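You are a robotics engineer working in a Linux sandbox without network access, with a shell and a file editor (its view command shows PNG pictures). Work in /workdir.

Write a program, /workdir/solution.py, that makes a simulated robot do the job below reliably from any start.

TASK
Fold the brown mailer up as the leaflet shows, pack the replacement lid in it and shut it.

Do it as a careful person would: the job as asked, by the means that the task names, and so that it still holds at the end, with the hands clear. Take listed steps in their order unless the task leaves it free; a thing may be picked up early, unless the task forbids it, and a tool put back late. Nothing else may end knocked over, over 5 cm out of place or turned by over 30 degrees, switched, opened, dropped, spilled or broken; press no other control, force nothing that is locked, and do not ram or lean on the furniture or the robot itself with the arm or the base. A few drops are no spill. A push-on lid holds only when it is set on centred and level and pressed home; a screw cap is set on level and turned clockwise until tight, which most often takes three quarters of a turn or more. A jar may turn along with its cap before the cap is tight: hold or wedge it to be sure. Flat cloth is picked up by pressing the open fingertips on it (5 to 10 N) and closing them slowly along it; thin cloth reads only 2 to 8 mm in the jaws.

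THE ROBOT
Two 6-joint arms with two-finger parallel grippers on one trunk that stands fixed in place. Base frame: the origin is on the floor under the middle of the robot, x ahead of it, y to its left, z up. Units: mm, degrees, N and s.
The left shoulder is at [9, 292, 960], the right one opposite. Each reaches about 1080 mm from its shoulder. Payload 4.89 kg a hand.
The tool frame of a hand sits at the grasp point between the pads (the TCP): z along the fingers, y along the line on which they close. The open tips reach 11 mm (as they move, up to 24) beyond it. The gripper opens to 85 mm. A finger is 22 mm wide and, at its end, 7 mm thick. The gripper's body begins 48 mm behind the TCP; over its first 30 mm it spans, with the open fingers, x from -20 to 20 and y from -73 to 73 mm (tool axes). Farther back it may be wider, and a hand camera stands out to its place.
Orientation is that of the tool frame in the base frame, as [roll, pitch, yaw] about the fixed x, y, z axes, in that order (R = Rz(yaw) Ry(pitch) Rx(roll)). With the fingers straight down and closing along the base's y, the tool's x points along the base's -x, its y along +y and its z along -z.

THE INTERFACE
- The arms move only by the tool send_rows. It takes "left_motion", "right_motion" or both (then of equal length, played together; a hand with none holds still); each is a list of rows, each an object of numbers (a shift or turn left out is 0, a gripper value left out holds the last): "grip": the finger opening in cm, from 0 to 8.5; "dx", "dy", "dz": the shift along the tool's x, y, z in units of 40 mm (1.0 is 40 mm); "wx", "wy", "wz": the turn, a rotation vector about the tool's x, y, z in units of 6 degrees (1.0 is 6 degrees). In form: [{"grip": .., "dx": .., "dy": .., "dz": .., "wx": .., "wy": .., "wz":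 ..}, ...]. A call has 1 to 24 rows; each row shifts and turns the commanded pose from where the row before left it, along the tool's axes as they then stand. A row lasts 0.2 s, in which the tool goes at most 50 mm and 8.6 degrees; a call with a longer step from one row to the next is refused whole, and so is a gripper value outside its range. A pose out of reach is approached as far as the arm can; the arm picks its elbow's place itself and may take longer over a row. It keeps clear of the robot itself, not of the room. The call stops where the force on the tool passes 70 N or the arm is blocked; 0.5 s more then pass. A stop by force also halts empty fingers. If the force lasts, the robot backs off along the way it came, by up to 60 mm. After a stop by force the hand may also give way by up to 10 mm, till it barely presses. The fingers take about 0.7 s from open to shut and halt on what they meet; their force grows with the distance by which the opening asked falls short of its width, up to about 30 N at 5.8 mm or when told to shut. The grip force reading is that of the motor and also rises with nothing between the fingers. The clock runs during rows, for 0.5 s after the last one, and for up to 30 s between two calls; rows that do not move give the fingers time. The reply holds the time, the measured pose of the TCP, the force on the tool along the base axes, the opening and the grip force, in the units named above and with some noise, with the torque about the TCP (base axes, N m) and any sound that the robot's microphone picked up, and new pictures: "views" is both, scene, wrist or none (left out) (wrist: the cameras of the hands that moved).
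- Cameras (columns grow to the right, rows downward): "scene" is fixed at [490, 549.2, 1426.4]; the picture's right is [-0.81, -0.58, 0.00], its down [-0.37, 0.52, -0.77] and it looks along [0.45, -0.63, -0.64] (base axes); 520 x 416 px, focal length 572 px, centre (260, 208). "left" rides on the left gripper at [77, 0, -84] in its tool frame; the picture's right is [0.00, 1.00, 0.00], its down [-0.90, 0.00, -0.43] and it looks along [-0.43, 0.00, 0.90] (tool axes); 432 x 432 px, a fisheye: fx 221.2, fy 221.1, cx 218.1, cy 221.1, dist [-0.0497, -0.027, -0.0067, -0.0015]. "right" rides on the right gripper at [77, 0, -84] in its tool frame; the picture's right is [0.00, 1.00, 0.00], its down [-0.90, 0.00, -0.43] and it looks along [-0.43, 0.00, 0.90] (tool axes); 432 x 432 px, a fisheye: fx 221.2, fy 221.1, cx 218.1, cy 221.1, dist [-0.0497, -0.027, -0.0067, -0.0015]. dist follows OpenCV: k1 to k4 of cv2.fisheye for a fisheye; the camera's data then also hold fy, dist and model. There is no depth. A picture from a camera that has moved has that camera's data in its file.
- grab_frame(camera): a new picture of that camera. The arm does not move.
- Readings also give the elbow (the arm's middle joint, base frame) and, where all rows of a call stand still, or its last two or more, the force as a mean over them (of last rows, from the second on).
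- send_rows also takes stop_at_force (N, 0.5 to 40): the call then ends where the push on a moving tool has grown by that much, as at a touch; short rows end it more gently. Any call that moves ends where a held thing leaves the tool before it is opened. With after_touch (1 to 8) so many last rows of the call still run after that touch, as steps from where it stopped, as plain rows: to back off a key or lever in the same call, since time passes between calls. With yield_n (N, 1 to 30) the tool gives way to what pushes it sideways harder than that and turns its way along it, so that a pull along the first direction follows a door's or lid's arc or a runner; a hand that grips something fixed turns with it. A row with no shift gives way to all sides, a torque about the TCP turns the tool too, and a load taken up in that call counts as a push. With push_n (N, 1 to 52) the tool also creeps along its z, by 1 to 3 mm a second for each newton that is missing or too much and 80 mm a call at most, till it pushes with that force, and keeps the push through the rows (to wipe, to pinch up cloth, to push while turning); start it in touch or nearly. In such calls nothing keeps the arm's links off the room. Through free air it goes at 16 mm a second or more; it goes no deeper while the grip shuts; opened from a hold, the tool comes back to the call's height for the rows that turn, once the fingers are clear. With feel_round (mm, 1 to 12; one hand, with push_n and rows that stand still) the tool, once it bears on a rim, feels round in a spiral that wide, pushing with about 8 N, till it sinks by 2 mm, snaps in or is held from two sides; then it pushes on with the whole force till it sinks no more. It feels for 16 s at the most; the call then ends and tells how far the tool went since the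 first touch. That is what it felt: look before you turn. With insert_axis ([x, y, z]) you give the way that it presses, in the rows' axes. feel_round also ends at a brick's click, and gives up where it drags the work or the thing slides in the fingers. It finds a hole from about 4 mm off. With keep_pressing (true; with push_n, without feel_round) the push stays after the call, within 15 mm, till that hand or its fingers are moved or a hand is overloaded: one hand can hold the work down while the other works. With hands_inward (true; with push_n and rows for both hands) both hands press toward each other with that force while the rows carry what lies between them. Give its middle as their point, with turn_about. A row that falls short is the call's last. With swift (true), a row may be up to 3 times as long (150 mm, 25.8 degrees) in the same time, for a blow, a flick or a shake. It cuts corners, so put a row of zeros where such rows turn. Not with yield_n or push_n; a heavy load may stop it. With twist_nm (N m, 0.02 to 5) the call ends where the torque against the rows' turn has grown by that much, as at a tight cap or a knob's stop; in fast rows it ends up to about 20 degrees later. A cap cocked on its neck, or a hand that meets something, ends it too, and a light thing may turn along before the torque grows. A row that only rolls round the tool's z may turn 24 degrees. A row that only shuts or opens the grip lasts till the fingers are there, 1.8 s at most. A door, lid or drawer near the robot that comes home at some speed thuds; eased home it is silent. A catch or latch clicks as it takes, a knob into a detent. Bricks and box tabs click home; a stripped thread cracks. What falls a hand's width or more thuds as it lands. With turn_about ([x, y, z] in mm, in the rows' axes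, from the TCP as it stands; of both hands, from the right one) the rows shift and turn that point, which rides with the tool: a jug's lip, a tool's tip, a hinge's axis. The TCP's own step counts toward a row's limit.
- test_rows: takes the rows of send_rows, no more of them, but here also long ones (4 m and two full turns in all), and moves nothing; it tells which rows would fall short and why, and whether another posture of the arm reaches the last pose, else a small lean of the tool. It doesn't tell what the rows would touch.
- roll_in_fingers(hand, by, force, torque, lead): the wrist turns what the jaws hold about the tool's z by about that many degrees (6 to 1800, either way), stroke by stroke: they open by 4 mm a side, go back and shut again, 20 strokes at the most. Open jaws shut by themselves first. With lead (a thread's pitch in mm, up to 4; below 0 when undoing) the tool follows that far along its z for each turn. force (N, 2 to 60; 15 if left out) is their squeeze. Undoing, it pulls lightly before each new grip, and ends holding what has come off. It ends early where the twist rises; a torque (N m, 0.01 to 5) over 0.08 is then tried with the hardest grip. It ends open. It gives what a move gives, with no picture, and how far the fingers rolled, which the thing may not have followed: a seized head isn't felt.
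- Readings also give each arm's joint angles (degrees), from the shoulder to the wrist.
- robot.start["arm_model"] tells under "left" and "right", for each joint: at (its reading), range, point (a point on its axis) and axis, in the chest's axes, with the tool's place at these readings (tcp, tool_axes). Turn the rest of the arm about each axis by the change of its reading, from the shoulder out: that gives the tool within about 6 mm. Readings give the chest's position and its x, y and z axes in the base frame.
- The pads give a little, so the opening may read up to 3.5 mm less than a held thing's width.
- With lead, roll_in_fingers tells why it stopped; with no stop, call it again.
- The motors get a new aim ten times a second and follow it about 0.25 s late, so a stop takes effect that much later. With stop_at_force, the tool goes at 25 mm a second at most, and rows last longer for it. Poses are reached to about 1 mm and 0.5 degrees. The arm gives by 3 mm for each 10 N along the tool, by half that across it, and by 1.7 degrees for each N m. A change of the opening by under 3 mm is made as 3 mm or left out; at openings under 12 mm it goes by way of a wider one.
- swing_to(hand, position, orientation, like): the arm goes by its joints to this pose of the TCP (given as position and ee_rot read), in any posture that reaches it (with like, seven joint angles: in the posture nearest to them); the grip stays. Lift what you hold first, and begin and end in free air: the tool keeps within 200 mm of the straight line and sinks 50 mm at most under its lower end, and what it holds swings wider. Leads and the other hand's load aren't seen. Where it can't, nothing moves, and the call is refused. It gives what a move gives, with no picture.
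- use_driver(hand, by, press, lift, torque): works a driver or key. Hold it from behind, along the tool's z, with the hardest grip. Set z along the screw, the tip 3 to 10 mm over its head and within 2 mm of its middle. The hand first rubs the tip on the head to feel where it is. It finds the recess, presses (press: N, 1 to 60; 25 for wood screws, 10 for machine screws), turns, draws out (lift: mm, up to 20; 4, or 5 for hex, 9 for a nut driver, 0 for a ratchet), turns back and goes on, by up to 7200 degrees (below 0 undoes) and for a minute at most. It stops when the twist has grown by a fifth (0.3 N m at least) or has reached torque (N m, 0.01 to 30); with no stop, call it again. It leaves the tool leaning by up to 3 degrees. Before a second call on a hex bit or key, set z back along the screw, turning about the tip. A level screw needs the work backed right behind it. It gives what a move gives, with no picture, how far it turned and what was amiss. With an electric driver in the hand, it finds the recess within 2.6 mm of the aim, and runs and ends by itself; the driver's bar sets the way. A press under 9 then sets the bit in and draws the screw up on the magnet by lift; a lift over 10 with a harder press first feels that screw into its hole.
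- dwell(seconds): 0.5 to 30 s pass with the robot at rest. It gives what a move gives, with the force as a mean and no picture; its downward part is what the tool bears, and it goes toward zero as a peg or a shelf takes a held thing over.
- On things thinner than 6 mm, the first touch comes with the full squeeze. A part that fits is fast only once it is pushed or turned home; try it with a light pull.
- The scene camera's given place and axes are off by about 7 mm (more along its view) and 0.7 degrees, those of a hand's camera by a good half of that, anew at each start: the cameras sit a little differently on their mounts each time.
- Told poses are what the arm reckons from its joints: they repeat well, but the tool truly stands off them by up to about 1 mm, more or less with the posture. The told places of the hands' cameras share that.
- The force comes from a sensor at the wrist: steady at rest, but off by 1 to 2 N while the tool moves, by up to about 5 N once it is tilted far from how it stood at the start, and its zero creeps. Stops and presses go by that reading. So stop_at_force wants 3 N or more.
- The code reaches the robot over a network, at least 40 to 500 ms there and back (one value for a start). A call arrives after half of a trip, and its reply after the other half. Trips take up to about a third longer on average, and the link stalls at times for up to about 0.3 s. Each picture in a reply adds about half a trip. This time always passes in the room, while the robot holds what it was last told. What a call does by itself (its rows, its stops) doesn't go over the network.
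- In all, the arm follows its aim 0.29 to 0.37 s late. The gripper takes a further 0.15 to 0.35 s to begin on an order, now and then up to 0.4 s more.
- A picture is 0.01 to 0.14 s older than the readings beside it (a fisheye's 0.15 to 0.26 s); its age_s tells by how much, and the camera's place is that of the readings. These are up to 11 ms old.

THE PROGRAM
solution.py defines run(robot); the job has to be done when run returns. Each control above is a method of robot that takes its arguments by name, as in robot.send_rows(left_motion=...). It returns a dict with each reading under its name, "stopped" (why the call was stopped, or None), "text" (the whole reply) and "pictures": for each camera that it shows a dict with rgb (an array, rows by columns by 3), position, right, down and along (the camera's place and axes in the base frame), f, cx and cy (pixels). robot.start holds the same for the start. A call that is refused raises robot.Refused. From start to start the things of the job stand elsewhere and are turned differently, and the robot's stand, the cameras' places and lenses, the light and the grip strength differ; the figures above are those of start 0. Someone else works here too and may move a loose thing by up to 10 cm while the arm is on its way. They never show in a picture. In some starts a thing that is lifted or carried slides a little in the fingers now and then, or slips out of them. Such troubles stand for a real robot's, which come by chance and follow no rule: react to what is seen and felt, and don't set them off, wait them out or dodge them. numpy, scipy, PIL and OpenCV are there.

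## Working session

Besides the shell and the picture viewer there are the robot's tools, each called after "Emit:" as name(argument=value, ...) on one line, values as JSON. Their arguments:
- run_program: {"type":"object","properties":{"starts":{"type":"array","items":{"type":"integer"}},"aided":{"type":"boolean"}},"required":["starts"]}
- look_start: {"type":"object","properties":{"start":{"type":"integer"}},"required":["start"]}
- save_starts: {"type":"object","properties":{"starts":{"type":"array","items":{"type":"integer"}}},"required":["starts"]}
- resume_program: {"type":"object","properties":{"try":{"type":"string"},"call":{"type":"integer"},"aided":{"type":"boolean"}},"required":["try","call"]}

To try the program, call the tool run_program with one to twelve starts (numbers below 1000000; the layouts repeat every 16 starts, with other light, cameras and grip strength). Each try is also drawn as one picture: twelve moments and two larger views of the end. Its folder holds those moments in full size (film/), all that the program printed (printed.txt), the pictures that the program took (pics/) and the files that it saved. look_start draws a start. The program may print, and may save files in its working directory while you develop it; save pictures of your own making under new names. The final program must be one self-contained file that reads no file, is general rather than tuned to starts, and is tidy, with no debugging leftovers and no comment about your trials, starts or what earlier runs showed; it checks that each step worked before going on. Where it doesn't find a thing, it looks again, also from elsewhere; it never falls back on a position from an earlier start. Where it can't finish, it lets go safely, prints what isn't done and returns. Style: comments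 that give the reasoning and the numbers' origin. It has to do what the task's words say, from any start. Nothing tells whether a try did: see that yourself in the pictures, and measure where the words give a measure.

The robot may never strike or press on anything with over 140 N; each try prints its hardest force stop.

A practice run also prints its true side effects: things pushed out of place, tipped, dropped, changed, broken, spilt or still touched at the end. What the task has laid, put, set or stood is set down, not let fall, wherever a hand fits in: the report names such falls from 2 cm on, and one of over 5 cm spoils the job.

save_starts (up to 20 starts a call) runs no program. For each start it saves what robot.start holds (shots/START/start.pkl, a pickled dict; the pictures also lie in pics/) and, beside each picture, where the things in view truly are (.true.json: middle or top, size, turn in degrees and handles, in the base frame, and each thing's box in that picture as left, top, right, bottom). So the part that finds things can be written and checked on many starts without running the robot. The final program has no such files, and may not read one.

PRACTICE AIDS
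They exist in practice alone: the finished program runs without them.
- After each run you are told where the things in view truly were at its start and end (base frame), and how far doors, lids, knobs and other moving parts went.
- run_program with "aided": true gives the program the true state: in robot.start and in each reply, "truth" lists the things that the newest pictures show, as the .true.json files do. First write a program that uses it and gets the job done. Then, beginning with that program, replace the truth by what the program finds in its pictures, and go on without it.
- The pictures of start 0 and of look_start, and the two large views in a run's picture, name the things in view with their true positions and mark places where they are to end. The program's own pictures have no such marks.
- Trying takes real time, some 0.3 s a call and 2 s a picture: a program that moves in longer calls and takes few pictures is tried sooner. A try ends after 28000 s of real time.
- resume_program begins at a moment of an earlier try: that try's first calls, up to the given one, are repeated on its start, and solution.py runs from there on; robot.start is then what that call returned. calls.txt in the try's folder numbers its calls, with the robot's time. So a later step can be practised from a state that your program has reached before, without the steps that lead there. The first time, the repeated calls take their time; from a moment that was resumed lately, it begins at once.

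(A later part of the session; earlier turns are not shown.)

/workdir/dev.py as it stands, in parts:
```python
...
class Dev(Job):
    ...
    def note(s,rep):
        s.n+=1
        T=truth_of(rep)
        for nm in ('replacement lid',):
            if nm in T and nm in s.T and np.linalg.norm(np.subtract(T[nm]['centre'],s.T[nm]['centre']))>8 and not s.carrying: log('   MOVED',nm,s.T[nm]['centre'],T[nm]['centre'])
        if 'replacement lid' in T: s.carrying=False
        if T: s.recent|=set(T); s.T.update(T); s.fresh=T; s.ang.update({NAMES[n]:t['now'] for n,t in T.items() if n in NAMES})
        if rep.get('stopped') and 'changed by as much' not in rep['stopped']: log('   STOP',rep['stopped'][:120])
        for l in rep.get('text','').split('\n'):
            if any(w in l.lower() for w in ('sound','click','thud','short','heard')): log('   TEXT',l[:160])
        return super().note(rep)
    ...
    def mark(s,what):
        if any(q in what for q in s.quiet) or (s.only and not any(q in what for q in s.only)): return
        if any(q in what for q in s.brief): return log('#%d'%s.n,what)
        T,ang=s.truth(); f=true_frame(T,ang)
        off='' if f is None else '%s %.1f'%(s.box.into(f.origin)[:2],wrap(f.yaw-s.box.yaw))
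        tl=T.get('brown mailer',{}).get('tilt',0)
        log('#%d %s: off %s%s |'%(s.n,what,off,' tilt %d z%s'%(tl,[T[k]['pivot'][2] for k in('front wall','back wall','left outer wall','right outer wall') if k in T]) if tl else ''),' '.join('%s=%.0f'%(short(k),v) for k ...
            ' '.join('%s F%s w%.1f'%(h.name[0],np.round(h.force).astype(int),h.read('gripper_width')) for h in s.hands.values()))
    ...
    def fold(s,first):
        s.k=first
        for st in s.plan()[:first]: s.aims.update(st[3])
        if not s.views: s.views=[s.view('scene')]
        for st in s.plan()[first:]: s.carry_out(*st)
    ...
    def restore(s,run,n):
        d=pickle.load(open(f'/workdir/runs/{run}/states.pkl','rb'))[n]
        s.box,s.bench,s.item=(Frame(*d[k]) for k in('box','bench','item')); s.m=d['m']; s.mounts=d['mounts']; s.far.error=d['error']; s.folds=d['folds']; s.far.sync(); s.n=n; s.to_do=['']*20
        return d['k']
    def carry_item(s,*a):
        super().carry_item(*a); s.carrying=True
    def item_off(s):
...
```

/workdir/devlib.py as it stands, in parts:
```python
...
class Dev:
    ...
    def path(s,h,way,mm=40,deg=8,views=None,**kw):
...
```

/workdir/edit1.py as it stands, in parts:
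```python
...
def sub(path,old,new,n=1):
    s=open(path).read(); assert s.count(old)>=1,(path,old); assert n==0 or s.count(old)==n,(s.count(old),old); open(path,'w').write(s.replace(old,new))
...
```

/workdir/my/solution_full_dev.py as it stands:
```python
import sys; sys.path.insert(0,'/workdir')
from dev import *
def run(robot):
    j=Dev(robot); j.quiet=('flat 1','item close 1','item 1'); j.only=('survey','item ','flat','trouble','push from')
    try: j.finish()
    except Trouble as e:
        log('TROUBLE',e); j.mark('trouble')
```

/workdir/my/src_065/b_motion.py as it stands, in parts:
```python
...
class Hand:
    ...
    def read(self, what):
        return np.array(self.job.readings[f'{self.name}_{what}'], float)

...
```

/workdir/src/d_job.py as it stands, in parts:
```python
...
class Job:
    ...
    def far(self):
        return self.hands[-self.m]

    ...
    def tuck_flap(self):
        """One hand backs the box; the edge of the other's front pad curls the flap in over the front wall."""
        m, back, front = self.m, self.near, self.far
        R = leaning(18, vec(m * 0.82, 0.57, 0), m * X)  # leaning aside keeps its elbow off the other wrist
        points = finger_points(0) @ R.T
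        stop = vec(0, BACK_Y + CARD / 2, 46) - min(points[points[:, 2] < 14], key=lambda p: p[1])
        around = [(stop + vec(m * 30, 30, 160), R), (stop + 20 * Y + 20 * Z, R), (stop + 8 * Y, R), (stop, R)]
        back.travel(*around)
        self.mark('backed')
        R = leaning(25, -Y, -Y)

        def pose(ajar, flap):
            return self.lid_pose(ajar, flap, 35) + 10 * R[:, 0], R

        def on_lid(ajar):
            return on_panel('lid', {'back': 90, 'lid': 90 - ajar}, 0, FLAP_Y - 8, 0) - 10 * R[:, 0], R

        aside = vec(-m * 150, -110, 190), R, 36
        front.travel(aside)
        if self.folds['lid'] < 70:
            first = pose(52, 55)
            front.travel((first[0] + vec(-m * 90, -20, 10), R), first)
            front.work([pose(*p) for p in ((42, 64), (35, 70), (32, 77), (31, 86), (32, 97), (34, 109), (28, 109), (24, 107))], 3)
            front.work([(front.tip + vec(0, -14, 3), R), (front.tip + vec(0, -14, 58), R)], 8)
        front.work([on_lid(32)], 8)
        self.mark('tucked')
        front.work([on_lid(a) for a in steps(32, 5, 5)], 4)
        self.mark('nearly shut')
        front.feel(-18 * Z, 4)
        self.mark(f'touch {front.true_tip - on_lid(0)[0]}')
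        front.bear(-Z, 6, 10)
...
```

View /workdir/my/a.png

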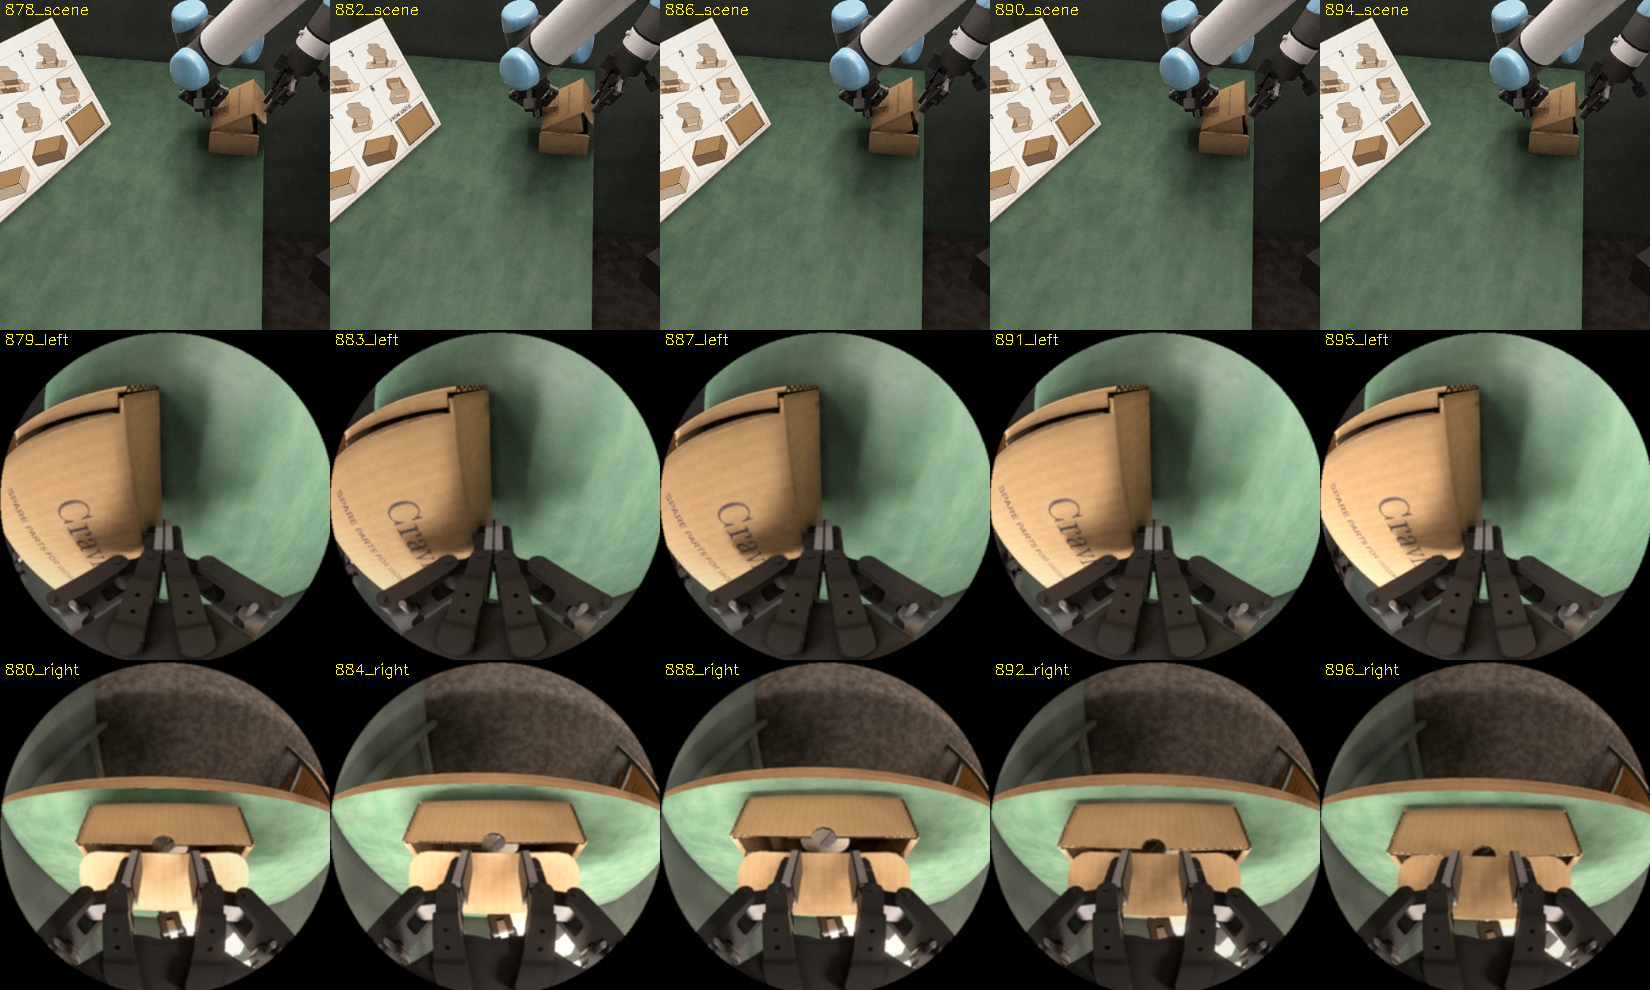

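```bash
cd /workdir && cat edit1.py; cat > e.py <<'E'
from edit1 import *
sub(J,"stop = vec(0, BACK_Y + CARD / 2, 46) - min(","stop = vec(0, BACK_Y - 1, 46) - min(")
sub(J,"(32, 97), (34, 109), (28, 109), (24, 107))], 3)","(32, 97), (34, 109), (35, 116), (28, 116), (24, 113))], 3)")
E
python3 e.py
cat > solution.py <<'E'
import sys; sys.path.insert(0,'/workdir')
from dev import *
def run(robot):
    j=Dev(robot); k=j.restore('070_start24',787)
    w=j.far.work
    def work(way,*a):
        if len(way)==9:
            w(way[:4],*a)
            for p in way[4:]: w([p],*a); j.mark(f'tip {j.far.true_tip} aim {p[0]}')
        else: w(way,*a)
    j.far.work=work
    j.fold(k)
E
```

```text
import re
def sub(path,old,new,n=1):
    s=open(path).read(); assert s.count(old)>=1,(path,old); assert n==0 or s.count(old)==n,(s.count(old),old); open(path,'w').write(s.replace(old,new))
def between(path,a,b,new):
    s=open(path).read(); i=s.index(a); k=s.index(b,i); open(path,'w').write(s[:i]+new+s[k:])
V,J='src/c_vision.py','src/d_job.py'
```

Emit:
resume_program(try="070_start24", call=787, aided=true)

```text
start 24: the program ran to its end; ended at 1684 s after 90 calls; force stops 0; side effects: none; picture: runs/072_start24/film.png
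truly, at the start (base frame, mm): brown mailer middle [469.0, 646.0, 741.0], turned -37.0 degrees; replacement lid middle [594.0, 353.0, 756.0], turned 47.0 degrees; brown mailer inside top [471.0, 649.0, 743.0], turned -37.0 degrees; brown mailer left inner wall middle [320.0, 759.0, 741.0], turned to 0.0 degrees (shut 90.0, open 0.0); brown mailer left wall top middle [345.0, 739.0, 741.0], turned to 0.0 degrees (shut 90.0, open 0.0); brown mailer left outer wall middle [371.0, 720.0, 741.0], turned to -0.0 degrees (shut 90.0, open 0.0); brown mailer left back ear middle [428.0, 783.0, 741.0], turned to 0.0 degrees (shut 90.0, open 0.0); brown mailer left front ear middle [326.0, 648.0, 741.0], turned to -0.0 degrees (shut 90.0, open 0.0); brown mailer left lid wing middle [489.0, 844.0, 741.0], turned to 0.0 degrees (shut 90.0, open 0.0); brown mailer back wall middle [520.0, 715.0, 741.0], turned to -0.0 degrees (shut 90.0, open 0.0); brown mailer front wall middle [417.0, 578.0, 741.0], turned to 0.0 degrees (shut 90.0, open 0.0); brown mailer lid middle [571.0, 781.0, 741.0], turned to -0.0 degrees (shut 90.0, open 0.0); brown mailer tuck flap middle [619.0, 845.0, 741.0], turned to -0.0 degrees (shut 90.0, open 0.0); brown mailer right outer wall middle [566.0, 572.0, 741.0], turned to -0.0 degrees (shut 90.0, open 0.0); brown mailer right back ear middle [611.0, 644.0, 741.0], turned to 0.0 degrees (shut 90.0, open 0.0); brown mailer right front ear middle [510.0, 510.0, 741.0], turned to -0.0 degrees (shut 90.0, open 0.0)
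truly, at the end (base frame, mm): brown mailer left wall top middle [519.0, 418.0, 799.0], turned to 92.9 degrees (shut 90.0, open 0.0); brown mailer left outer wall middle [517.0, 420.0, 771.0], turned to 89.5 degrees (shut 90.0, open 0.0); brown mailer left inner wall middle [522.0, 415.0, 771.0], turned to 86.4 degrees (shut 90.0, open 0.0); brown mailer back wall middle [623.0, 396.0, 771.0], turned to 91.0 degrees (shut 90.0, open 0.0); brown mailer lid middle [586.0, 356.0, 797.0], turned to 91.5 degrees (shut 90.0, open 0.0); leaflet middle [790.0, 833.0, 873.0], turned -63.0 degrees; brown mailer front wall middle [546.0, 314.0, 770.0], turned to 89.4 degrees (shut 90.0, open 0.0); brown mailer right wall top middle [651.0, 294.0, 800.0], turned to 87.4 degrees (shut 90.0, open 0.0)
truly, parts that move: brown mailer left inner wall turns from 90 (shut) to 0 (open) degrees: 0 at the start, 0 to 86.4 on the way, 86.4 at the end; brown mailer left wall top turns from 90 (shut) to 0 (open) degrees: 0 at the start, 0 to 92.9 on the way, 92.9 at the end; brown mailer left outer wall turns from 90 (shut) to 0 (open) degrees: -0 at the start, -0 to 89.5 on the way, 89.5 at the end; brown mailer left back ear turns from 90 (shut) to 0 (open) degrees: 0 at the start, 0 to 89.5 on the way, 89.5 at the end; brown mailer left front ear turns from 90 (shut) to 0 (open) degrees: -0 at the start, -0 to -0 on the way, -0 at the end; brown mailer left lid wing turns from 90 (shut) to 0 (open) degrees: 0 at the start, 0 to 95.4 on the way, 95.3 at the end; brown mailer back wall turns from 90 (shut) to 0 (open) degrees: -0 at the start, -0 to 91.3 on the way, 91 at the end; brown mailer front wall turns from 90 (shut) to 0 (open) degrees: 0 at the start, 0 to 89.7 on the way,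 89.4 at the end
```

```bash
cd /workdir && ./lastlog | cut -c1-260
```

```text
/workdir/runs/072_start24/
#793 backed: off [ 0.9 -2. ] -0.2 | Lbe=90 Li=86 Lo=90 Lt=93 Lw=95 Ri=92 Rt=88 Rw=96 back=91 flap=67 front=90 lid=45 | l F[ 2  1 -1] w0.0 r F[ 0 -1  0] w40.4
#804 tip [ -0.4 -62.2  82.8] aim [  0.  -61.7  82.5]: off [ 1.1 -0.1] -0.0 | Lbe=90 Li=86 Lo=90 Lt=93 Lw=95 Ri=92 Ro=90 Rt=88 Rw=96 back=91 flap=94 front=90 lid=56 | l F[ 2  3 -1] w0.0 r F[ 0 -3  1] w
#808 tip [ -0.1 -54.6  83.7] aim [  0.  -53.9  83.3]: off [ 1.3 -0.1] 0.1 | Lbe=90 Li=86 Lo=90 Lt=93 Lw=95 Ri=92 Ro=90 Rt=88 Rw=96 back=91 flap=106 front=90 lid=54 | l F[ 2  4 -1] w0.0 r F[ 0 -4  1] w
#812 tip [  0.  -50.2  83.5] aim [  0.  -49.3  84. ]: off [ 1.3 -0.1] 0.1 | Lbe=90 Li=86 Lo=90 Lt=93 Lw=95 Ri=92 Ro=90 Rt=88 Rw=96 back=91 flap=113 front=90 lid=54 | l F[ 2  4 -1] w0.0 r F[ 0 -4  2] w
#816 tip [  0.1 -52.8  72.2] aim [  0.  -52.1  72. ]: off [ 1.3 -0.1] 0.1 | Lbe=90 Li=86 Lo=90 Lt=93 Lw=95 Ri=92 Ro=90 Rt=88 Rw=96 back=91 flap=113 front=90 lid=60 | l F[ 2  4 -2] w0.0 r F[ 0 -3  2] w
#820 tip [ -0.1 -55.1  65.7] aim [  0.  -54.8  65.1]: off [ 1.3 -0.1] 0.1 | Lbe=90 Li=86 Lo=90 Lt=93 Lw=95 Ri=92 Ro=90 Rt=88 Rw=96 back=91 flap=111 front=90 lid=64 | l F[ 2  4 -1] w0.0 r F[-1 -3  2] w
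#825 tucked: off [ 1.3 -1.1] -0.0 | Lbe=90 Li=86 Lo=90 Lt=93 Lw=95 Ri=92 Ro=90 Rt=88 Rw=96 back=91 flap=104 front=90 lid=64 | l F[ 2  1 -1] w0.0 r F[ 0 -1  1] w36.4
#829 nearly shut: off [ 1.6 -1.5] -0.0 | Lbe=90 Li=86 Lo=90 Lt=93 Lw=95 Ri=92 Ro=90 Rt=88 back=91 flap=95 front=89 lid=84 | l F[ 2  1 -1] w0.0 r F[-1  0  2] w36.4
#833 touch [ 0.1  0.8 -4.7]: off [ 1.6 -1.5] -0.0 | Lbe=90 Li=86 Lo=90 Lt=93 Lw=95 Ri=92 Ro=90 Rt=88 back=91 flap=88 front=89 lid=91 | l F[ 2  1 -1] w0.0 r F[0 0 2] w36.4
#839 pressed [ 0.1  1.  -4.9]: off [ 1.6 -1.5] -0.0 | Lbe=90 Li=86 Lo=90 Lt=93 Lw=95 Ri=92 Ro=90 Rt=87 back=91 flap=88 front=89 lid=92 | l F[ 2  1 -1] w0.0 r F[ 0 -2  7] w36.4
#843 released: off [ 1.6 -1.5] -0.0 | Lbe=90 Li=86 Lo=90 Lt=93 Lw=95 Ri=92 Ro=90 Rt=87 back=91 flap=88 front=89 lid=92 | l F[ 2  1 -1] w0.0 r F[ 0 -1  0] w36.4
#877 DONE 13 tucking the fl | m 0.89 0.90 0.79 0.60 | err [-2.2  0.8  0.5] | bench [ 0.1 39.7  1.9] | lid=89(92) flap=83(88)
```

```bash
cd /workdir
python3 - <<'E'
s=open('/workdir/dev.py').read()
s=s.replace("""        if 'replacement lid' in T: s.carrying=False
""","""        if 'replacement lid' in T and s.carrying==1: s.carrying=False
""").replace("super().carry_item(*a); s.carrying=True","s.carrying=2; super().carry_item(*a); s.carrying=1")
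s=s.replace("if rep.get('stopped') and 'changed by as much' not in rep['stopped']:","if rep.get('stopped') and 'changed by as much' not in rep['stopped'] and (s.carrying or 'held thing left' not in rep['stopped']):")
open('/workdir/dev.py','w').write(s)
E
cp my/solution_full_dev.py solution.py
```

```text
(no output)
```

Emit:
run_program(starts=[17,20,22,23,27,45], aided=true)

```text
start 17: the program ran to its end; ended at 1490 s after 772 calls; force stops 0; side effects: none; picture: runs/073_start17/film.png
truly, at the start (base frame, mm): brown mailer middle [730.0, -118.0, 741.0], turned -74.0 degrees; replacement lid middle [732.0, -416.0, 756.0], turned -124.0 degrees; brown mailer inside top [734.0, -117.0, 743.0], turned -74.0 degrees; brown mailer left inner wall middle [679.0, 62.0, 741.0], turned to 0.0 degrees (shut 90.0, open 0.0); brown mailer left front ear middle [618.0, -30.0, 741.0], turned to -0.0 degrees (shut 90.0, open 0.0); brown mailer left wall top middle [688.0, 31.0, 741.0], turned to 0.0 degrees (shut 90.0, open 0.0); brown mailer left outer wall middle [697.0, 0.0, 741.0], turned to -0.0 degrees (shut 90.0, open 0.0); brown mailer left back ear middle [780.0, 16.0, 741.0], turned to 0.0 degrees (shut 90.0, open 0.0); brown mailer front wall middle [648.0, -141.0, 741.0], turned to 0.0 degrees (shut 90.0, open 0.0); brown mailer right front ear middle [680.0, -251.0, 741.0], turned to -0.0 degrees (shut 90.0, open 0.0); brown mailer back wall middle [812.0, -94.0, 741.0], turned to -0.0 degrees (shut 90.0, open 0.0); brown mailer left lid wing middle [866.0, 28.0, 741.0], turned to 0.0 degrees (shut 90.0, open 0.0); brown mailer right inner wall middle [781.0, -297.0, 741.0], turned to 0.0 degrees (shut 90.0, open 0.0);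 brown mailer right wall top middle [772.0, -267.0, 741.0], turned to 0.0 degrees (shut 90.0, open 0.0)
truly, at the end (base frame, mm): brown mailer middle [661.0, 243.0, 741.0], turned -88.0 degrees; replacement lid middle [732.0, -416.0, 756.0], turned -124.0 degrees; brown mailer inside top [665.0, 243.0, 743.0], turned -88.0 degrees; brown mailer left lid wing middle [697.0, 324.0, 857.0], turned to 95.2 degrees (shut 90.0, open 0.0); brown mailer left wall top middle [658.0, 333.0, 799.0], turned to 92.0 degrees (shut 90.0, open 0.0); brown mailer left outer wall middle [658.0, 337.0, 771.0], turned to 89.5 degrees (shut 90.0, open 0.0); brown mailer left inner wall middle [659.0, 330.0, 771.0], turned to 87.3 degrees (shut 90.0, open 0.0); brown mailer tuck flap middle [705.0, 245.0, 925.0], turned to 53.9 degrees (shut 90.0, open 0.0); brown mailer lid middle [721.0, 245.0, 854.0], turned to -4.9 degrees (shut 90.0, open 0.0); brown mailer front wall middle [605.0, 241.0, 770.0], turned to 89.6 degrees (shut 90.0, open 0.0)
truly, parts that move: brown mailer left inner wall turns from 90 (shut) to 0 (open) degrees: 0 at the start, 0 to 109.5 on the way, 87.3 at the end; brown mailer left front ear turns from 90 (shut) to 0 (open) degrees: -0 at the start, -35 to 145 on the way, 89.5 at the end; brown mailer left wall top turns from 90 (shut) to 0 (open) degrees: 0 at the start, 0 to 99.6 on the way, 92 at the end; brown mailer left outer wall turns from 90 (shut) to 0 (open) degrees: -0 at the start, -0 to 90.4 on the way, 89.5 at the end; brown mailer left back ear turns from 90 (shut) to 0 (open) degrees: 0 at the start, -43.6 to 150.7 on the way, 89.5 at the end; brown mailer front wall turns from 90 (shut) to 0 (open) degrees: 0 at the start, 0 to 148.6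 on the way, 89.6 at the end; brown mailer right front ear turns from 90 (shut) to 0 (open) degrees: -0 at the start, -35 to 151.3 on the way, 89.5 at the end; brown mailer back wall turns from 90 (shut) to 0 (open) degrees: -0 at the start, -0 to 150.7 on the way, 91 at the end
While packing the replacement lid: the right hand was stopped: stopped in row 10 (right hand): the arm was blocked; the commanded pose is now the measured one.
While packing the replacement lid: the right hand was stopped: stopped in row 10 (right hand): the arm was blocked; the commanded pose is now the measured one.
While packing the replacement lid: the right hand was stopped: stopped in row 10 (right hand): the arm was blocked (forearm on something outside); the commanded pose is now the measured one.

start 20: the program ran to its end; ended at 1469 s after 771 calls; force stops 0; side effects: none; picture: runs/073_start20/film.png
truly, at the start (base frame, mm): brown mailer middle [565.0, 548.0, 741.0], turned -54.0 degrees; replacement lid middle [840.0, 288.0, 756.0], turned -168.0 degrees; brown mailer inside top [568.0, 551.0, 743.0], turned -54.0 degrees; brown mailer left front ear middle [430.0, 592.0, 741.0], turned to -0.0 degrees (shut 90.0, open 0.0); brown mailer front wall middle [496.0, 499.0, 741.0], turned to 0.0 degrees (shut 90.0, open 0.0); brown mailer left outer wall middle [494.0, 648.0, 741.0], turned to -0.0 degrees (shut 90.0, open 0.0); brown mailer left wall top middle [475.0, 674.0, 741.0], turned to 0.0 degrees (shut 90.0, open 0.0); brown mailer left inner wall middle [456.0, 700.0, 741.0], turned to 0.0 degrees (shut 90.0, open 0.0); brown mailer right front ear middle [564.0, 406.0, 741.0], turned to -0.0 degrees (shut 90.0, open 0.0); brown mailer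 left back ear middle [567.0, 691.0, 741.0], turned to 0.0 degrees (shut 90.0, open 0.0); brown mailer right outer wall middle [636.0, 449.0, 741.0], turned to -0.0 degrees (shut 90.0, open 0.0); brown mailer back wall middle [635.0, 598.0, 741.0], turned to -0.0 degrees (shut 90.0, open 0.0); brown mailer right wall top middle [655.0, 422.0, 741.0], turned to 0.0 degrees (shut 90.0, open 0.0); brown mailer right inner wall middle [674.0, 396.0, 741.0], turned to 0.0 degrees (shut 90.0, open 0.0)
truly, at the end (base frame, mm): brown mailer left wall top middle [514.0, 417.0, 799.0], turned to 92.8 degrees (shut 90.0, open 0.0); brown mailer left outer wall middle [511.0, 419.0, 771.0], turned to 89.5 degrees (shut 90.0, open 0.0); brown mailer left inner wall middle [516.0, 414.0, 771.0], turned to 86.5 degrees (shut 90.0, open 0.0); brown mailer back wall middle [618.0, 395.0, 771.0], turned to 90.9 degrees (shut 90.0, open 0.0); brown mailer lid middle [579.0, 355.0, 797.0], turned to 91.5 degrees (shut 90.0, open 0.0); leaflet middle [797.0, 844.0, 873.0], turned -40.0 degrees; brown mailer front wall middle [540.0, 314.0, 770.0], turned to 89.4 degrees (shut 90.0, open 0.0); brown mailer right wall top middle [644.0, 292.0, 800.0], turned to 88.5 degrees (shut 90.0, open 0.0); brown mailer right inner wall middle [641.0, 295.0, 771.0], turned to 90.8 degrees (shut 90.0, open 0.0)
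truly, parts that move: brown mailer left front ear turns from 90 (shut) to 0 (open) degrees: -0 at the start, -45.8 to 145.7 on the way, 89.5 at the end; brown mailer front wall turns from 90 (shut) to 0 (open) degrees: 0 at the start, 0 to 151.2 on the way, 89.4 at the end; brown mailer left outer wall turns from 90 (shut) to 0 (open) degrees: -0 at the start, -0 to 90.4 on the way, 89.5 at the end; brown mailer left wall top turns from 90 (shut) to 0 (open) degrees: 0 at the start, 0 to 99.5 on the way, 92.8 at the end; brown mailer left inner wall turns from 90 (shut) to 0 (open) degrees: 0 at the start, 0 to 109 on the way, 86.5 at the end; brown mailer right front ear turns from 90 (shut) to 0 (open) degrees: -0 at the start, -45.8 to 150.6 on the way, 89.5 at the end; brown mailer left back ear turns from 90 (shut) to 0 (open) degrees: 0 at the start, -50 to 150.6 on the way, 89.5 at the end; brown mailer right outer wall turns from 90 (shut) to 0 (open) degrees: -0 at the start, -0 to 90.5 on the way, 89.5 at the end

start 22: the program ran to its end; ended at 2051 s after 830 calls; force stops 0; side effects: none; picture: runs/073_start22/film.png
truly, at the start (base frame, mm): brown mailer middle [805.0, -13.0, 741.0], turned 178.0 degrees; replacement lid middle [827.0, -348.0, 756.0], turned 179.0 degrees; brown mailer inside top [804.0, -17.0, 743.0], turned 178.0 degrees; brown mailer right inner wall middle [618.0, -6.0, 741.0], turned to 0.0 degrees (shut 90.0, open 0.0); brown mailer right front ear middle [693.0, 75.0, 741.0], turned to -0.0 degrees (shut 90.0, open 0.0); brown mailer right wall top middle [650.0, -7.0, 741.0], turned to -0.0 degrees (shut 90.0, open 0.0); brown mailer right outer wall middle [682.0, -9.0, 741.0], turned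 to 0.0 degrees (shut 90.0, open 0.0); brown mailer right back ear middle [687.0, -93.0, 741.0], turned to 0.0 degrees (shut 90.0, open 0.0); brown mailer front wall middle [808.0, 72.0, 741.0], turned to -0.0 degrees (shut 90.0, open 0.0); brown mailer tuck flap middle [795.0, -263.0, 741.0], turned to -0.0 degrees (shut 90.0, open 0.0); brown mailer right lid wing middle [695.0, -180.0, 741.0], turned to 0.0 degrees (shut 90.0, open 0.0); brown mailer back wall middle [801.0, -99.0, 741.0], turned to -0.0 degrees (shut 90.0, open 0.0); brown mailer lid middle [798.0, -183.0, 741.0], turned to -0.0 degrees (shut 90.0, open 0.0); brown mailer left front ear middle [923.0, 66.0, 741.0], turned to -0.0 degrees (shut 90.0, open 0.0); brown mailer left lid wing middle [901.0, -188.0, 741.0], turned to 0.0 degrees (shut 90.0, open 0.0)
truly, at the end (base frame, mm): brown mailer left wall top middle [663.0, 339.0, 799.0], turned to 93.1 degrees (shut 90.0, open 0.0); brown mailer left outer wall middle [663.0, 343.0, 771.0], turned to 89.5 degrees (shut 90.0, open 0.0); brown mailer left inner wall middle [663.0, 335.0, 771.0], turned to 86.2 degrees (shut 90.0, open 0.0); brown mailer left lid wing middle [664.0, 329.0, 776.0], turned to 94.1 degrees (shut 90.0, open 0.0); brown mailer lid middle [665.0, 249.0, 797.0], turned to 91.5 degrees (shut 90.0, open 0.0); brown mailer front wall middle [607.0, 248.0, 770.0], turned to 89.4 degrees (shut 90.0, open 0.0)
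truly, parts that move: brown mailer right inner wall turns from 90 (shut) to 0 (open) degrees: 0 at the start, 0 to 109.7 on the way, 89 at the end; brown mailer right front ear turns from 90 (shut) to 0 (open) degrees: -0 at the start, -43.9 to 149.1 on the way, 89.5 at the end; brown mailer right wall top turns from 90 (shut) to 0 (open) degrees: -0 at the start, -0 to 99.2 on the way, 90.3 at the end; brown mailer right outer wall turns from 90 (shut) to 0 (open) degrees: 0 at the start, 0 to 90.4 on the way, 89.5 at the end; brown mailer right back ear turns from 90 (shut) to 0 (open) degrees: 0 at the start, -46 to 155.8 on the way, 89.5 at the end; brown mailer front wall turns from 90 (shut) to 0 (open) degrees: -0 at the start, -0 to 150.7 on the way, 89.4 at the end; brown mailer tuck flap turns from 90 (shut) to 0 (open) degrees: -0 at the start, -23.9 to 113.9 on the way, 88.1 at the end; brown mailer right lid wing turns from 90 (shut) to 0 (open) degrees: 0 at the start, -0.1 to 160.4 on the way, 91.6 at the end

start 23: the program ran to its end; ended at 1712 s after 810 calls; force stops 0; side effects: none; picture: runs/073_start23/film.png
truly, at the start (base frame, mm): brown mailer middle [534.0, 653.0, 741.0], turned -2.0 degrees; replacement lid middle [800.0, 258.0, 756.0], turned 1.0 degrees; brown mailer inside top [534.0, 657.0, 743.0], turned -2.0 degrees; brown mailer left back ear middle [422.0, 741.0, 741.0], turned to 0.0 degrees (shut 90.0, open 0.0); brown mailer left lid wing middle [437.0, 827.0, 741.0], turned to 0.0 degrees (shut 90.0, open 0.0); brown mailer left inner wall middle [347.0, 660.0, 741.0], turned to 0.0 degrees (shut 90.0, open 0.0); brown mailer left wall top middle [379.0, 659.0, 741.0], turned to 0.0 degrees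 (shut 90.0, open 0.0); brown mailer left outer wall middle [412.0, 657.0, 741.0], turned to -0.0 degrees (shut 90.0, open 0.0); brown mailer lid middle [540.0, 822.0, 741.0], turned to -0.0 degrees (shut 90.0, open 0.0); brown mailer back wall middle [537.0, 738.0, 741.0], turned to -0.0 degrees (shut 90.0, open 0.0); brown mailer left front ear middle [416.0, 573.0, 741.0], turned to -0.0 degrees (shut 90.0, open 0.0); brown mailer tuck flap middle [544.0, 902.0, 741.0], turned to -0.0 degrees (shut 90.0, open 0.0); brown mailer front wall middle [531.0, 568.0, 741.0], turned to 0.0 degrees (shut 90.0, open 0.0); brown mailer right lid wing middle [644.0, 819.0, 741.0], turned to 0.0 degrees (shut 90.0, open 0.0); brown mailer right back ear middle [652.0, 732.0, 741.0], turned to 0.0 degrees (shut 90.0, open 0.0)
truly, at the end (base frame, mm): brown mailer left wall top middle [544.0, 462.0, 799.0], turned to 92.8 degrees (shut 90.0, open 0.0); brown mailer left outer wall middle [541.0, 464.0, 771.0], turned to 89.5 degrees (shut 90.0, open 0.0); brown mailer left inner wall middle [546.0, 459.0, 771.0], turned to 86.5 degrees (shut 90.0, open 0.0); brown mailer lid middle [609.0, 399.0, 797.0], turned to 91.5 degrees (shut 90.0, open 0.0); brown mailer back wall middle [647.0, 439.0, 771.0], turned to 90.9 degrees (shut 90.0, open 0.0); brown mailer front wall middle [568.0, 358.0, 770.0], turned to 89.4 degrees (shut 90.0, open 0.0); brown mailer right wall top middle [673.0, 336.0, 800.0], turned to 89.6 degrees (shut 90.0, open 0.0)
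truly, parts that move: brown mailer left back ear turns from 90 (shut) to 0 (open) degrees: 0 at the start, -47.9 to 154.5 on the way, 89.5 at the end; brown mailer left lid wing turns from 90 (shut) to 0 (open) degrees: 0 at the start, 0 to 162.4 on the way, 96.8 at the end; brown mailer left inner wall turns from 90 (shut) to 0 (open) degrees: 0 at the start, 0 to 108 on the way, 86.5 at the end; brown mailer left wall top turns from 90 (shut) to 0 (open) degrees: 0 at the start, -0.1 to 99.5 on the way, 92.8 at the end; brown mailer left outer wall turns from 90 (shut) to 0 (open) degrees: -0 at the start, -0 to 90.4 on the way, 89.5 at the end; brown mailer lid turns from 90 (shut) to 0 (open) degrees: -0 at the start, -62.2 to 91.5 on the way, 91.5 at the end; brown mailer back wall turns from 90 (shut) to 0 (open) degrees: -0 at the start, -0.4 to 151.8 on the way, 90.9 at the end; brown mailer left front ear turns from 90 (shut) to 0 (open) degrees: -0 at the start, -44.6 to 149.1 on the way, 89.5 at the end

start 27: the program ran to its end; ended at 1577 s after 742 calls; force stops 0; side effects: none; picture: runs/073_start27/film.png
truly, at the start (base frame, mm): brown mailer middle [751.0, -46.0, 741.0], turned -63.0 degrees; replacement lid middle [854.0, -381.0, 756.0], turned 141.0 degrees; brown mailer inside top [754.0, -45.0, 743.0], turned -63.0 degrees; brown mailer left inner wall middle [666.0, 120.0, 741.0], turned to 0.0 degrees (shut 90.0, open 0.0); brown mailer left wall top middle [681.0, 92.0, 741.0], turned to 0.0 degrees (shut 90.0, open 0.0); brown mailer left outer wall middle [695.0, 63.0, 741.0], turned to -0.0 degrees (shut 90.0, open 0.0); brown mailer left front ear middle [624.0, 18.0, 741.0], turned to -0.0 degrees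 (shut 90.0, open 0.0); brown mailer left back ear middle [774.0, 94.0, 741.0], turned to 0.0 degrees (shut 90.0, open 0.0); brown mailer front wall middle [675.0, -85.0, 741.0], turned to 0.0 degrees (shut 90.0, open 0.0); brown mailer back wall middle [827.0, -8.0, 741.0], turned to -0.0 degrees (shut 90.0, open 0.0); brown mailer left lid wing middle [856.0, 123.0, 741.0], turned to 0.0 degrees (shut 90.0, open 0.0); brown mailer lid middle [902.0, 30.0, 741.0], turned to -0.0 degrees (shut 90.0, open 0.0); brown mailer right front ear middle [728.0, -187.0, 741.0], turned to -0.0 degrees (shut 90.0, open 0.0); brown mailer right outer wall middle [806.0, -156.0, 741.0], turned to -0.0 degrees (shut 90.0, open 0.0); brown mailer right back ear middle [878.0, -111.0, 741.0], turned to 0.0 degrees (shut 90.0, open 0.0); brown mailer right wall top middle [821.0, -184.0, 741.0], turned to 0.0 degrees (shut 90.0, open 0.0)
truly, at the end (base frame, mm): brown mailer middle [661.0, 247.0, 741.0], turned -89.0 degrees; replacement lid middle [854.0, -381.0, 756.0], turned 141.0 degrees; brown mailer inside top [665.0, 247.0, 743.0], turned -89.0 degrees; brown mailer left lid wing middle [698.0, 328.0, 857.0], turned to 93.8 degrees (shut 90.0, open 0.0); brown mailer left wall top middle [660.0, 337.0, 799.0], turned to 93.3 degrees (shut 90.0, open 0.0); brown mailer left outer wall middle [660.0, 341.0, 771.0], turned to 89.5 degrees (shut 90.0, open 0.0); brown mailer left inner wall middle [660.0, 333.0, 771.0], turned to 86.0 degrees (shut 90.0, open 0.0); brown mailer tuck flap middle [705.0, 248.0, 925.0], turned to 54.2 degrees (shut 90.0, open 0.0); brown mailer lid middle [721.0, 248.0, 854.0], turned to -5.3 degrees (shut 90.0, open 0.0); brown mailer front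 wall middle [604.0, 246.0, 770.0], turned to 89.7 degrees (shut 90.0, open 0.0)
truly, parts that move: brown mailer left inner wall turns from 90 (shut) to 0 (open) degrees: 0 at the start, 0 to 109.3 on the way, 86 at the end; brown mailer left wall top turns from 90 (shut) to 0 (open) degrees: 0 at the start, -0.1 to 99.6 on the way, 93.3 at the end; brown mailer left outer wall turns from 90 (shut) to 0 (open) degrees: -0 at the start, -0 to 90.4 on the way, 89.5 at the end; brown mailer left front ear turns from 90 (shut) to 0 (open) degrees: -0 at the start, -29.8 to 150.9 on the way, 89.5 at the end; brown mailer left back ear turns from 90 (shut) to 0 (open) degrees: 0 at the start, -50.5 to 150.9 on the way, 89.5 at the end; brown mailer front wall turns from 90 (shut) to 0 (open) degrees: 0 at the start, -0.1 to 147.4 on the way, 89.7 at the end; brown mailer back wall turns from 90 (shut) to 0 (open) degrees: -0 at the start, -0.1 to 152.5 on the way, 90.9 at the end; brown mailer left lid wing turns from 90 (shut) to 0 (open) degrees: 0 at the start, 0 to 160.6 on the way, 93.8 at the end
While packing the replacement lid: the right hand was stopped: stopped in row 12 (right hand): the arm was blocked; the commanded pose is now the measured one.
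While packing the replacement lid: the right hand was stopped: stopped in row 12 (right hand): the arm was blocked; the commanded pose is now the measured one.
While packing the replacement lid: the right hand was stopped: stopped in row 12 (right hand): the arm was blocked (forearm on something outside); the commanded pose is now the measured one.

start 45: the program ran to its end; ended at 1819 s after 800 calls; force stops 0; side effects: none; picture: runs/073_start45/film.png
truly, at the start (base frame, mm): brown mailer middle [536.0, 573.0, 741.0], turned -68.0 degrees; replacement lid middle [761.0, 360.0, 756.0], turned -129.0 degrees; brown mailer inside top [540.0, 574.0, 743.0], turned -68.0 degrees; brown mailer front wall middle [457.0, 541.0, 741.0], turned to 0.0 degrees (shut 90.0, open 0.0); brown mailer left front ear middle [415.0, 647.0, 741.0], turned to -0.0 degrees (shut 90.0, open 0.0); brown mailer right front ear middle [501.0, 435.0, 741.0], turned to -0.0 degrees (shut 90.0, open 0.0); brown mailer left outer wall middle [490.0, 686.0, 741.0], turned to -0.0 degrees (shut 90.0, open 0.0); brown mailer left wall top middle [478.0, 716.0, 741.0], turned to 0.0 degrees (shut 90.0, open 0.0); brown mailer left inner wall middle [466.0, 746.0, 741.0], turned to 0.0 degrees (shut 90.0, open 0.0); brown mailer right outer wall middle [582.0, 459.0, 741.0], turned to -0.0 degrees (shut 90.0, open 0.0); brown mailer back wall middle [616.0, 605.0, 741.0], turned to -0.0 degrees (shut 90.0, open 0.0); brown mailer right wall top middle [594.0, 429.0, 741.0], turned to 0.0 degrees (shut 90.0, open 0.0); brown mailer left back ear middle [571.0, 711.0, 741.0], turned to 0.0 degrees (shut 90.0, open 0.0); brown mailer right inner wall middle [606.0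, 399.0, 741.0], turned to 0.0 degrees (shut 90.0, open 0.0); brown mailer right back ear middle [657.0, 498.0, 741.0], turned to 0.0 degrees (shut 90.0, open 0.0); brown mailer lid middle [693.0, 636.0, 741.0], turned to -0.0 degrees (shut 90.0, open 0.0)
truly, at the end (base frame, mm): brown mailer left wall top middle [516.0, 412.0, 799.0], turned to 92.8 degrees (shut 90.0, open 0.0); brown mailer left outer wall middle [513.0, 414.0, 771.0], turned to 89.5 degrees (shut 90.0, open 0.0); brown mailer left inner wall middle [519.0, 409.0, 771.0], turned to 86.5 degrees (shut 90.0, open 0.0); brown mailer back wall middle [620.0, 391.0, 771.0], turned to 90.9 degrees (shut 90.0, open 0.0); brown mailer lid middle [582.0, 351.0, 797.0], turned to 91.5 degrees (shut 90.0, open 0.0); brown mailer front wall middle [543.0, 309.0, 770.0], turned to 89.5 degrees (shut 90.0, open 0.0); brown mailer right wall top middle [648.0, 288.0, 800.0], turned to 89.3 degrees (shut 90.0, open 0.0)
truly, parts that move: brown mailer front wall turns from 90 (shut) to 0 (open) degrees: 0 at the start, 0 to 148.4 on the way, 89.5 at the end; brown mailer left front ear turns from 90 (shut) to 0 (open) degrees: -0 at the start, -34.2 to 152.5 on the way, 89.5 at the end; brown mailer right front ear turns from 90 (shut) to 0 (open) degrees: -0 at the start, -34.2 to 151.6 on the way, 89.5 at the end; brown mailer left outer wall turns from 90 (shut) to 0 (open) degrees: -0 at the start, -0 to 90.4 on the way, 89.5 at the end; brown mailer left wall top turns from 90 (shut) to 0 (open) degrees: 0 at the start, 0 to 99 on the way, 92.8 at the end; brown mailer left inner wall turns from 90 (shut) to 0 (open) degrees: 0 at the start, 0 to 109.6 on the way, 86.5 at the end; brown mailer right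 outer wall turns from 90 (shut) to 0 (open) degrees: -0 at the start, -0 to 90.4 on the way, 89.5 at the end; brown mailer back wall turns from 90 (shut) to 0 (open) degrees: -0 at the start, -0 to 153.7 on the way, 90.9 at the end
```

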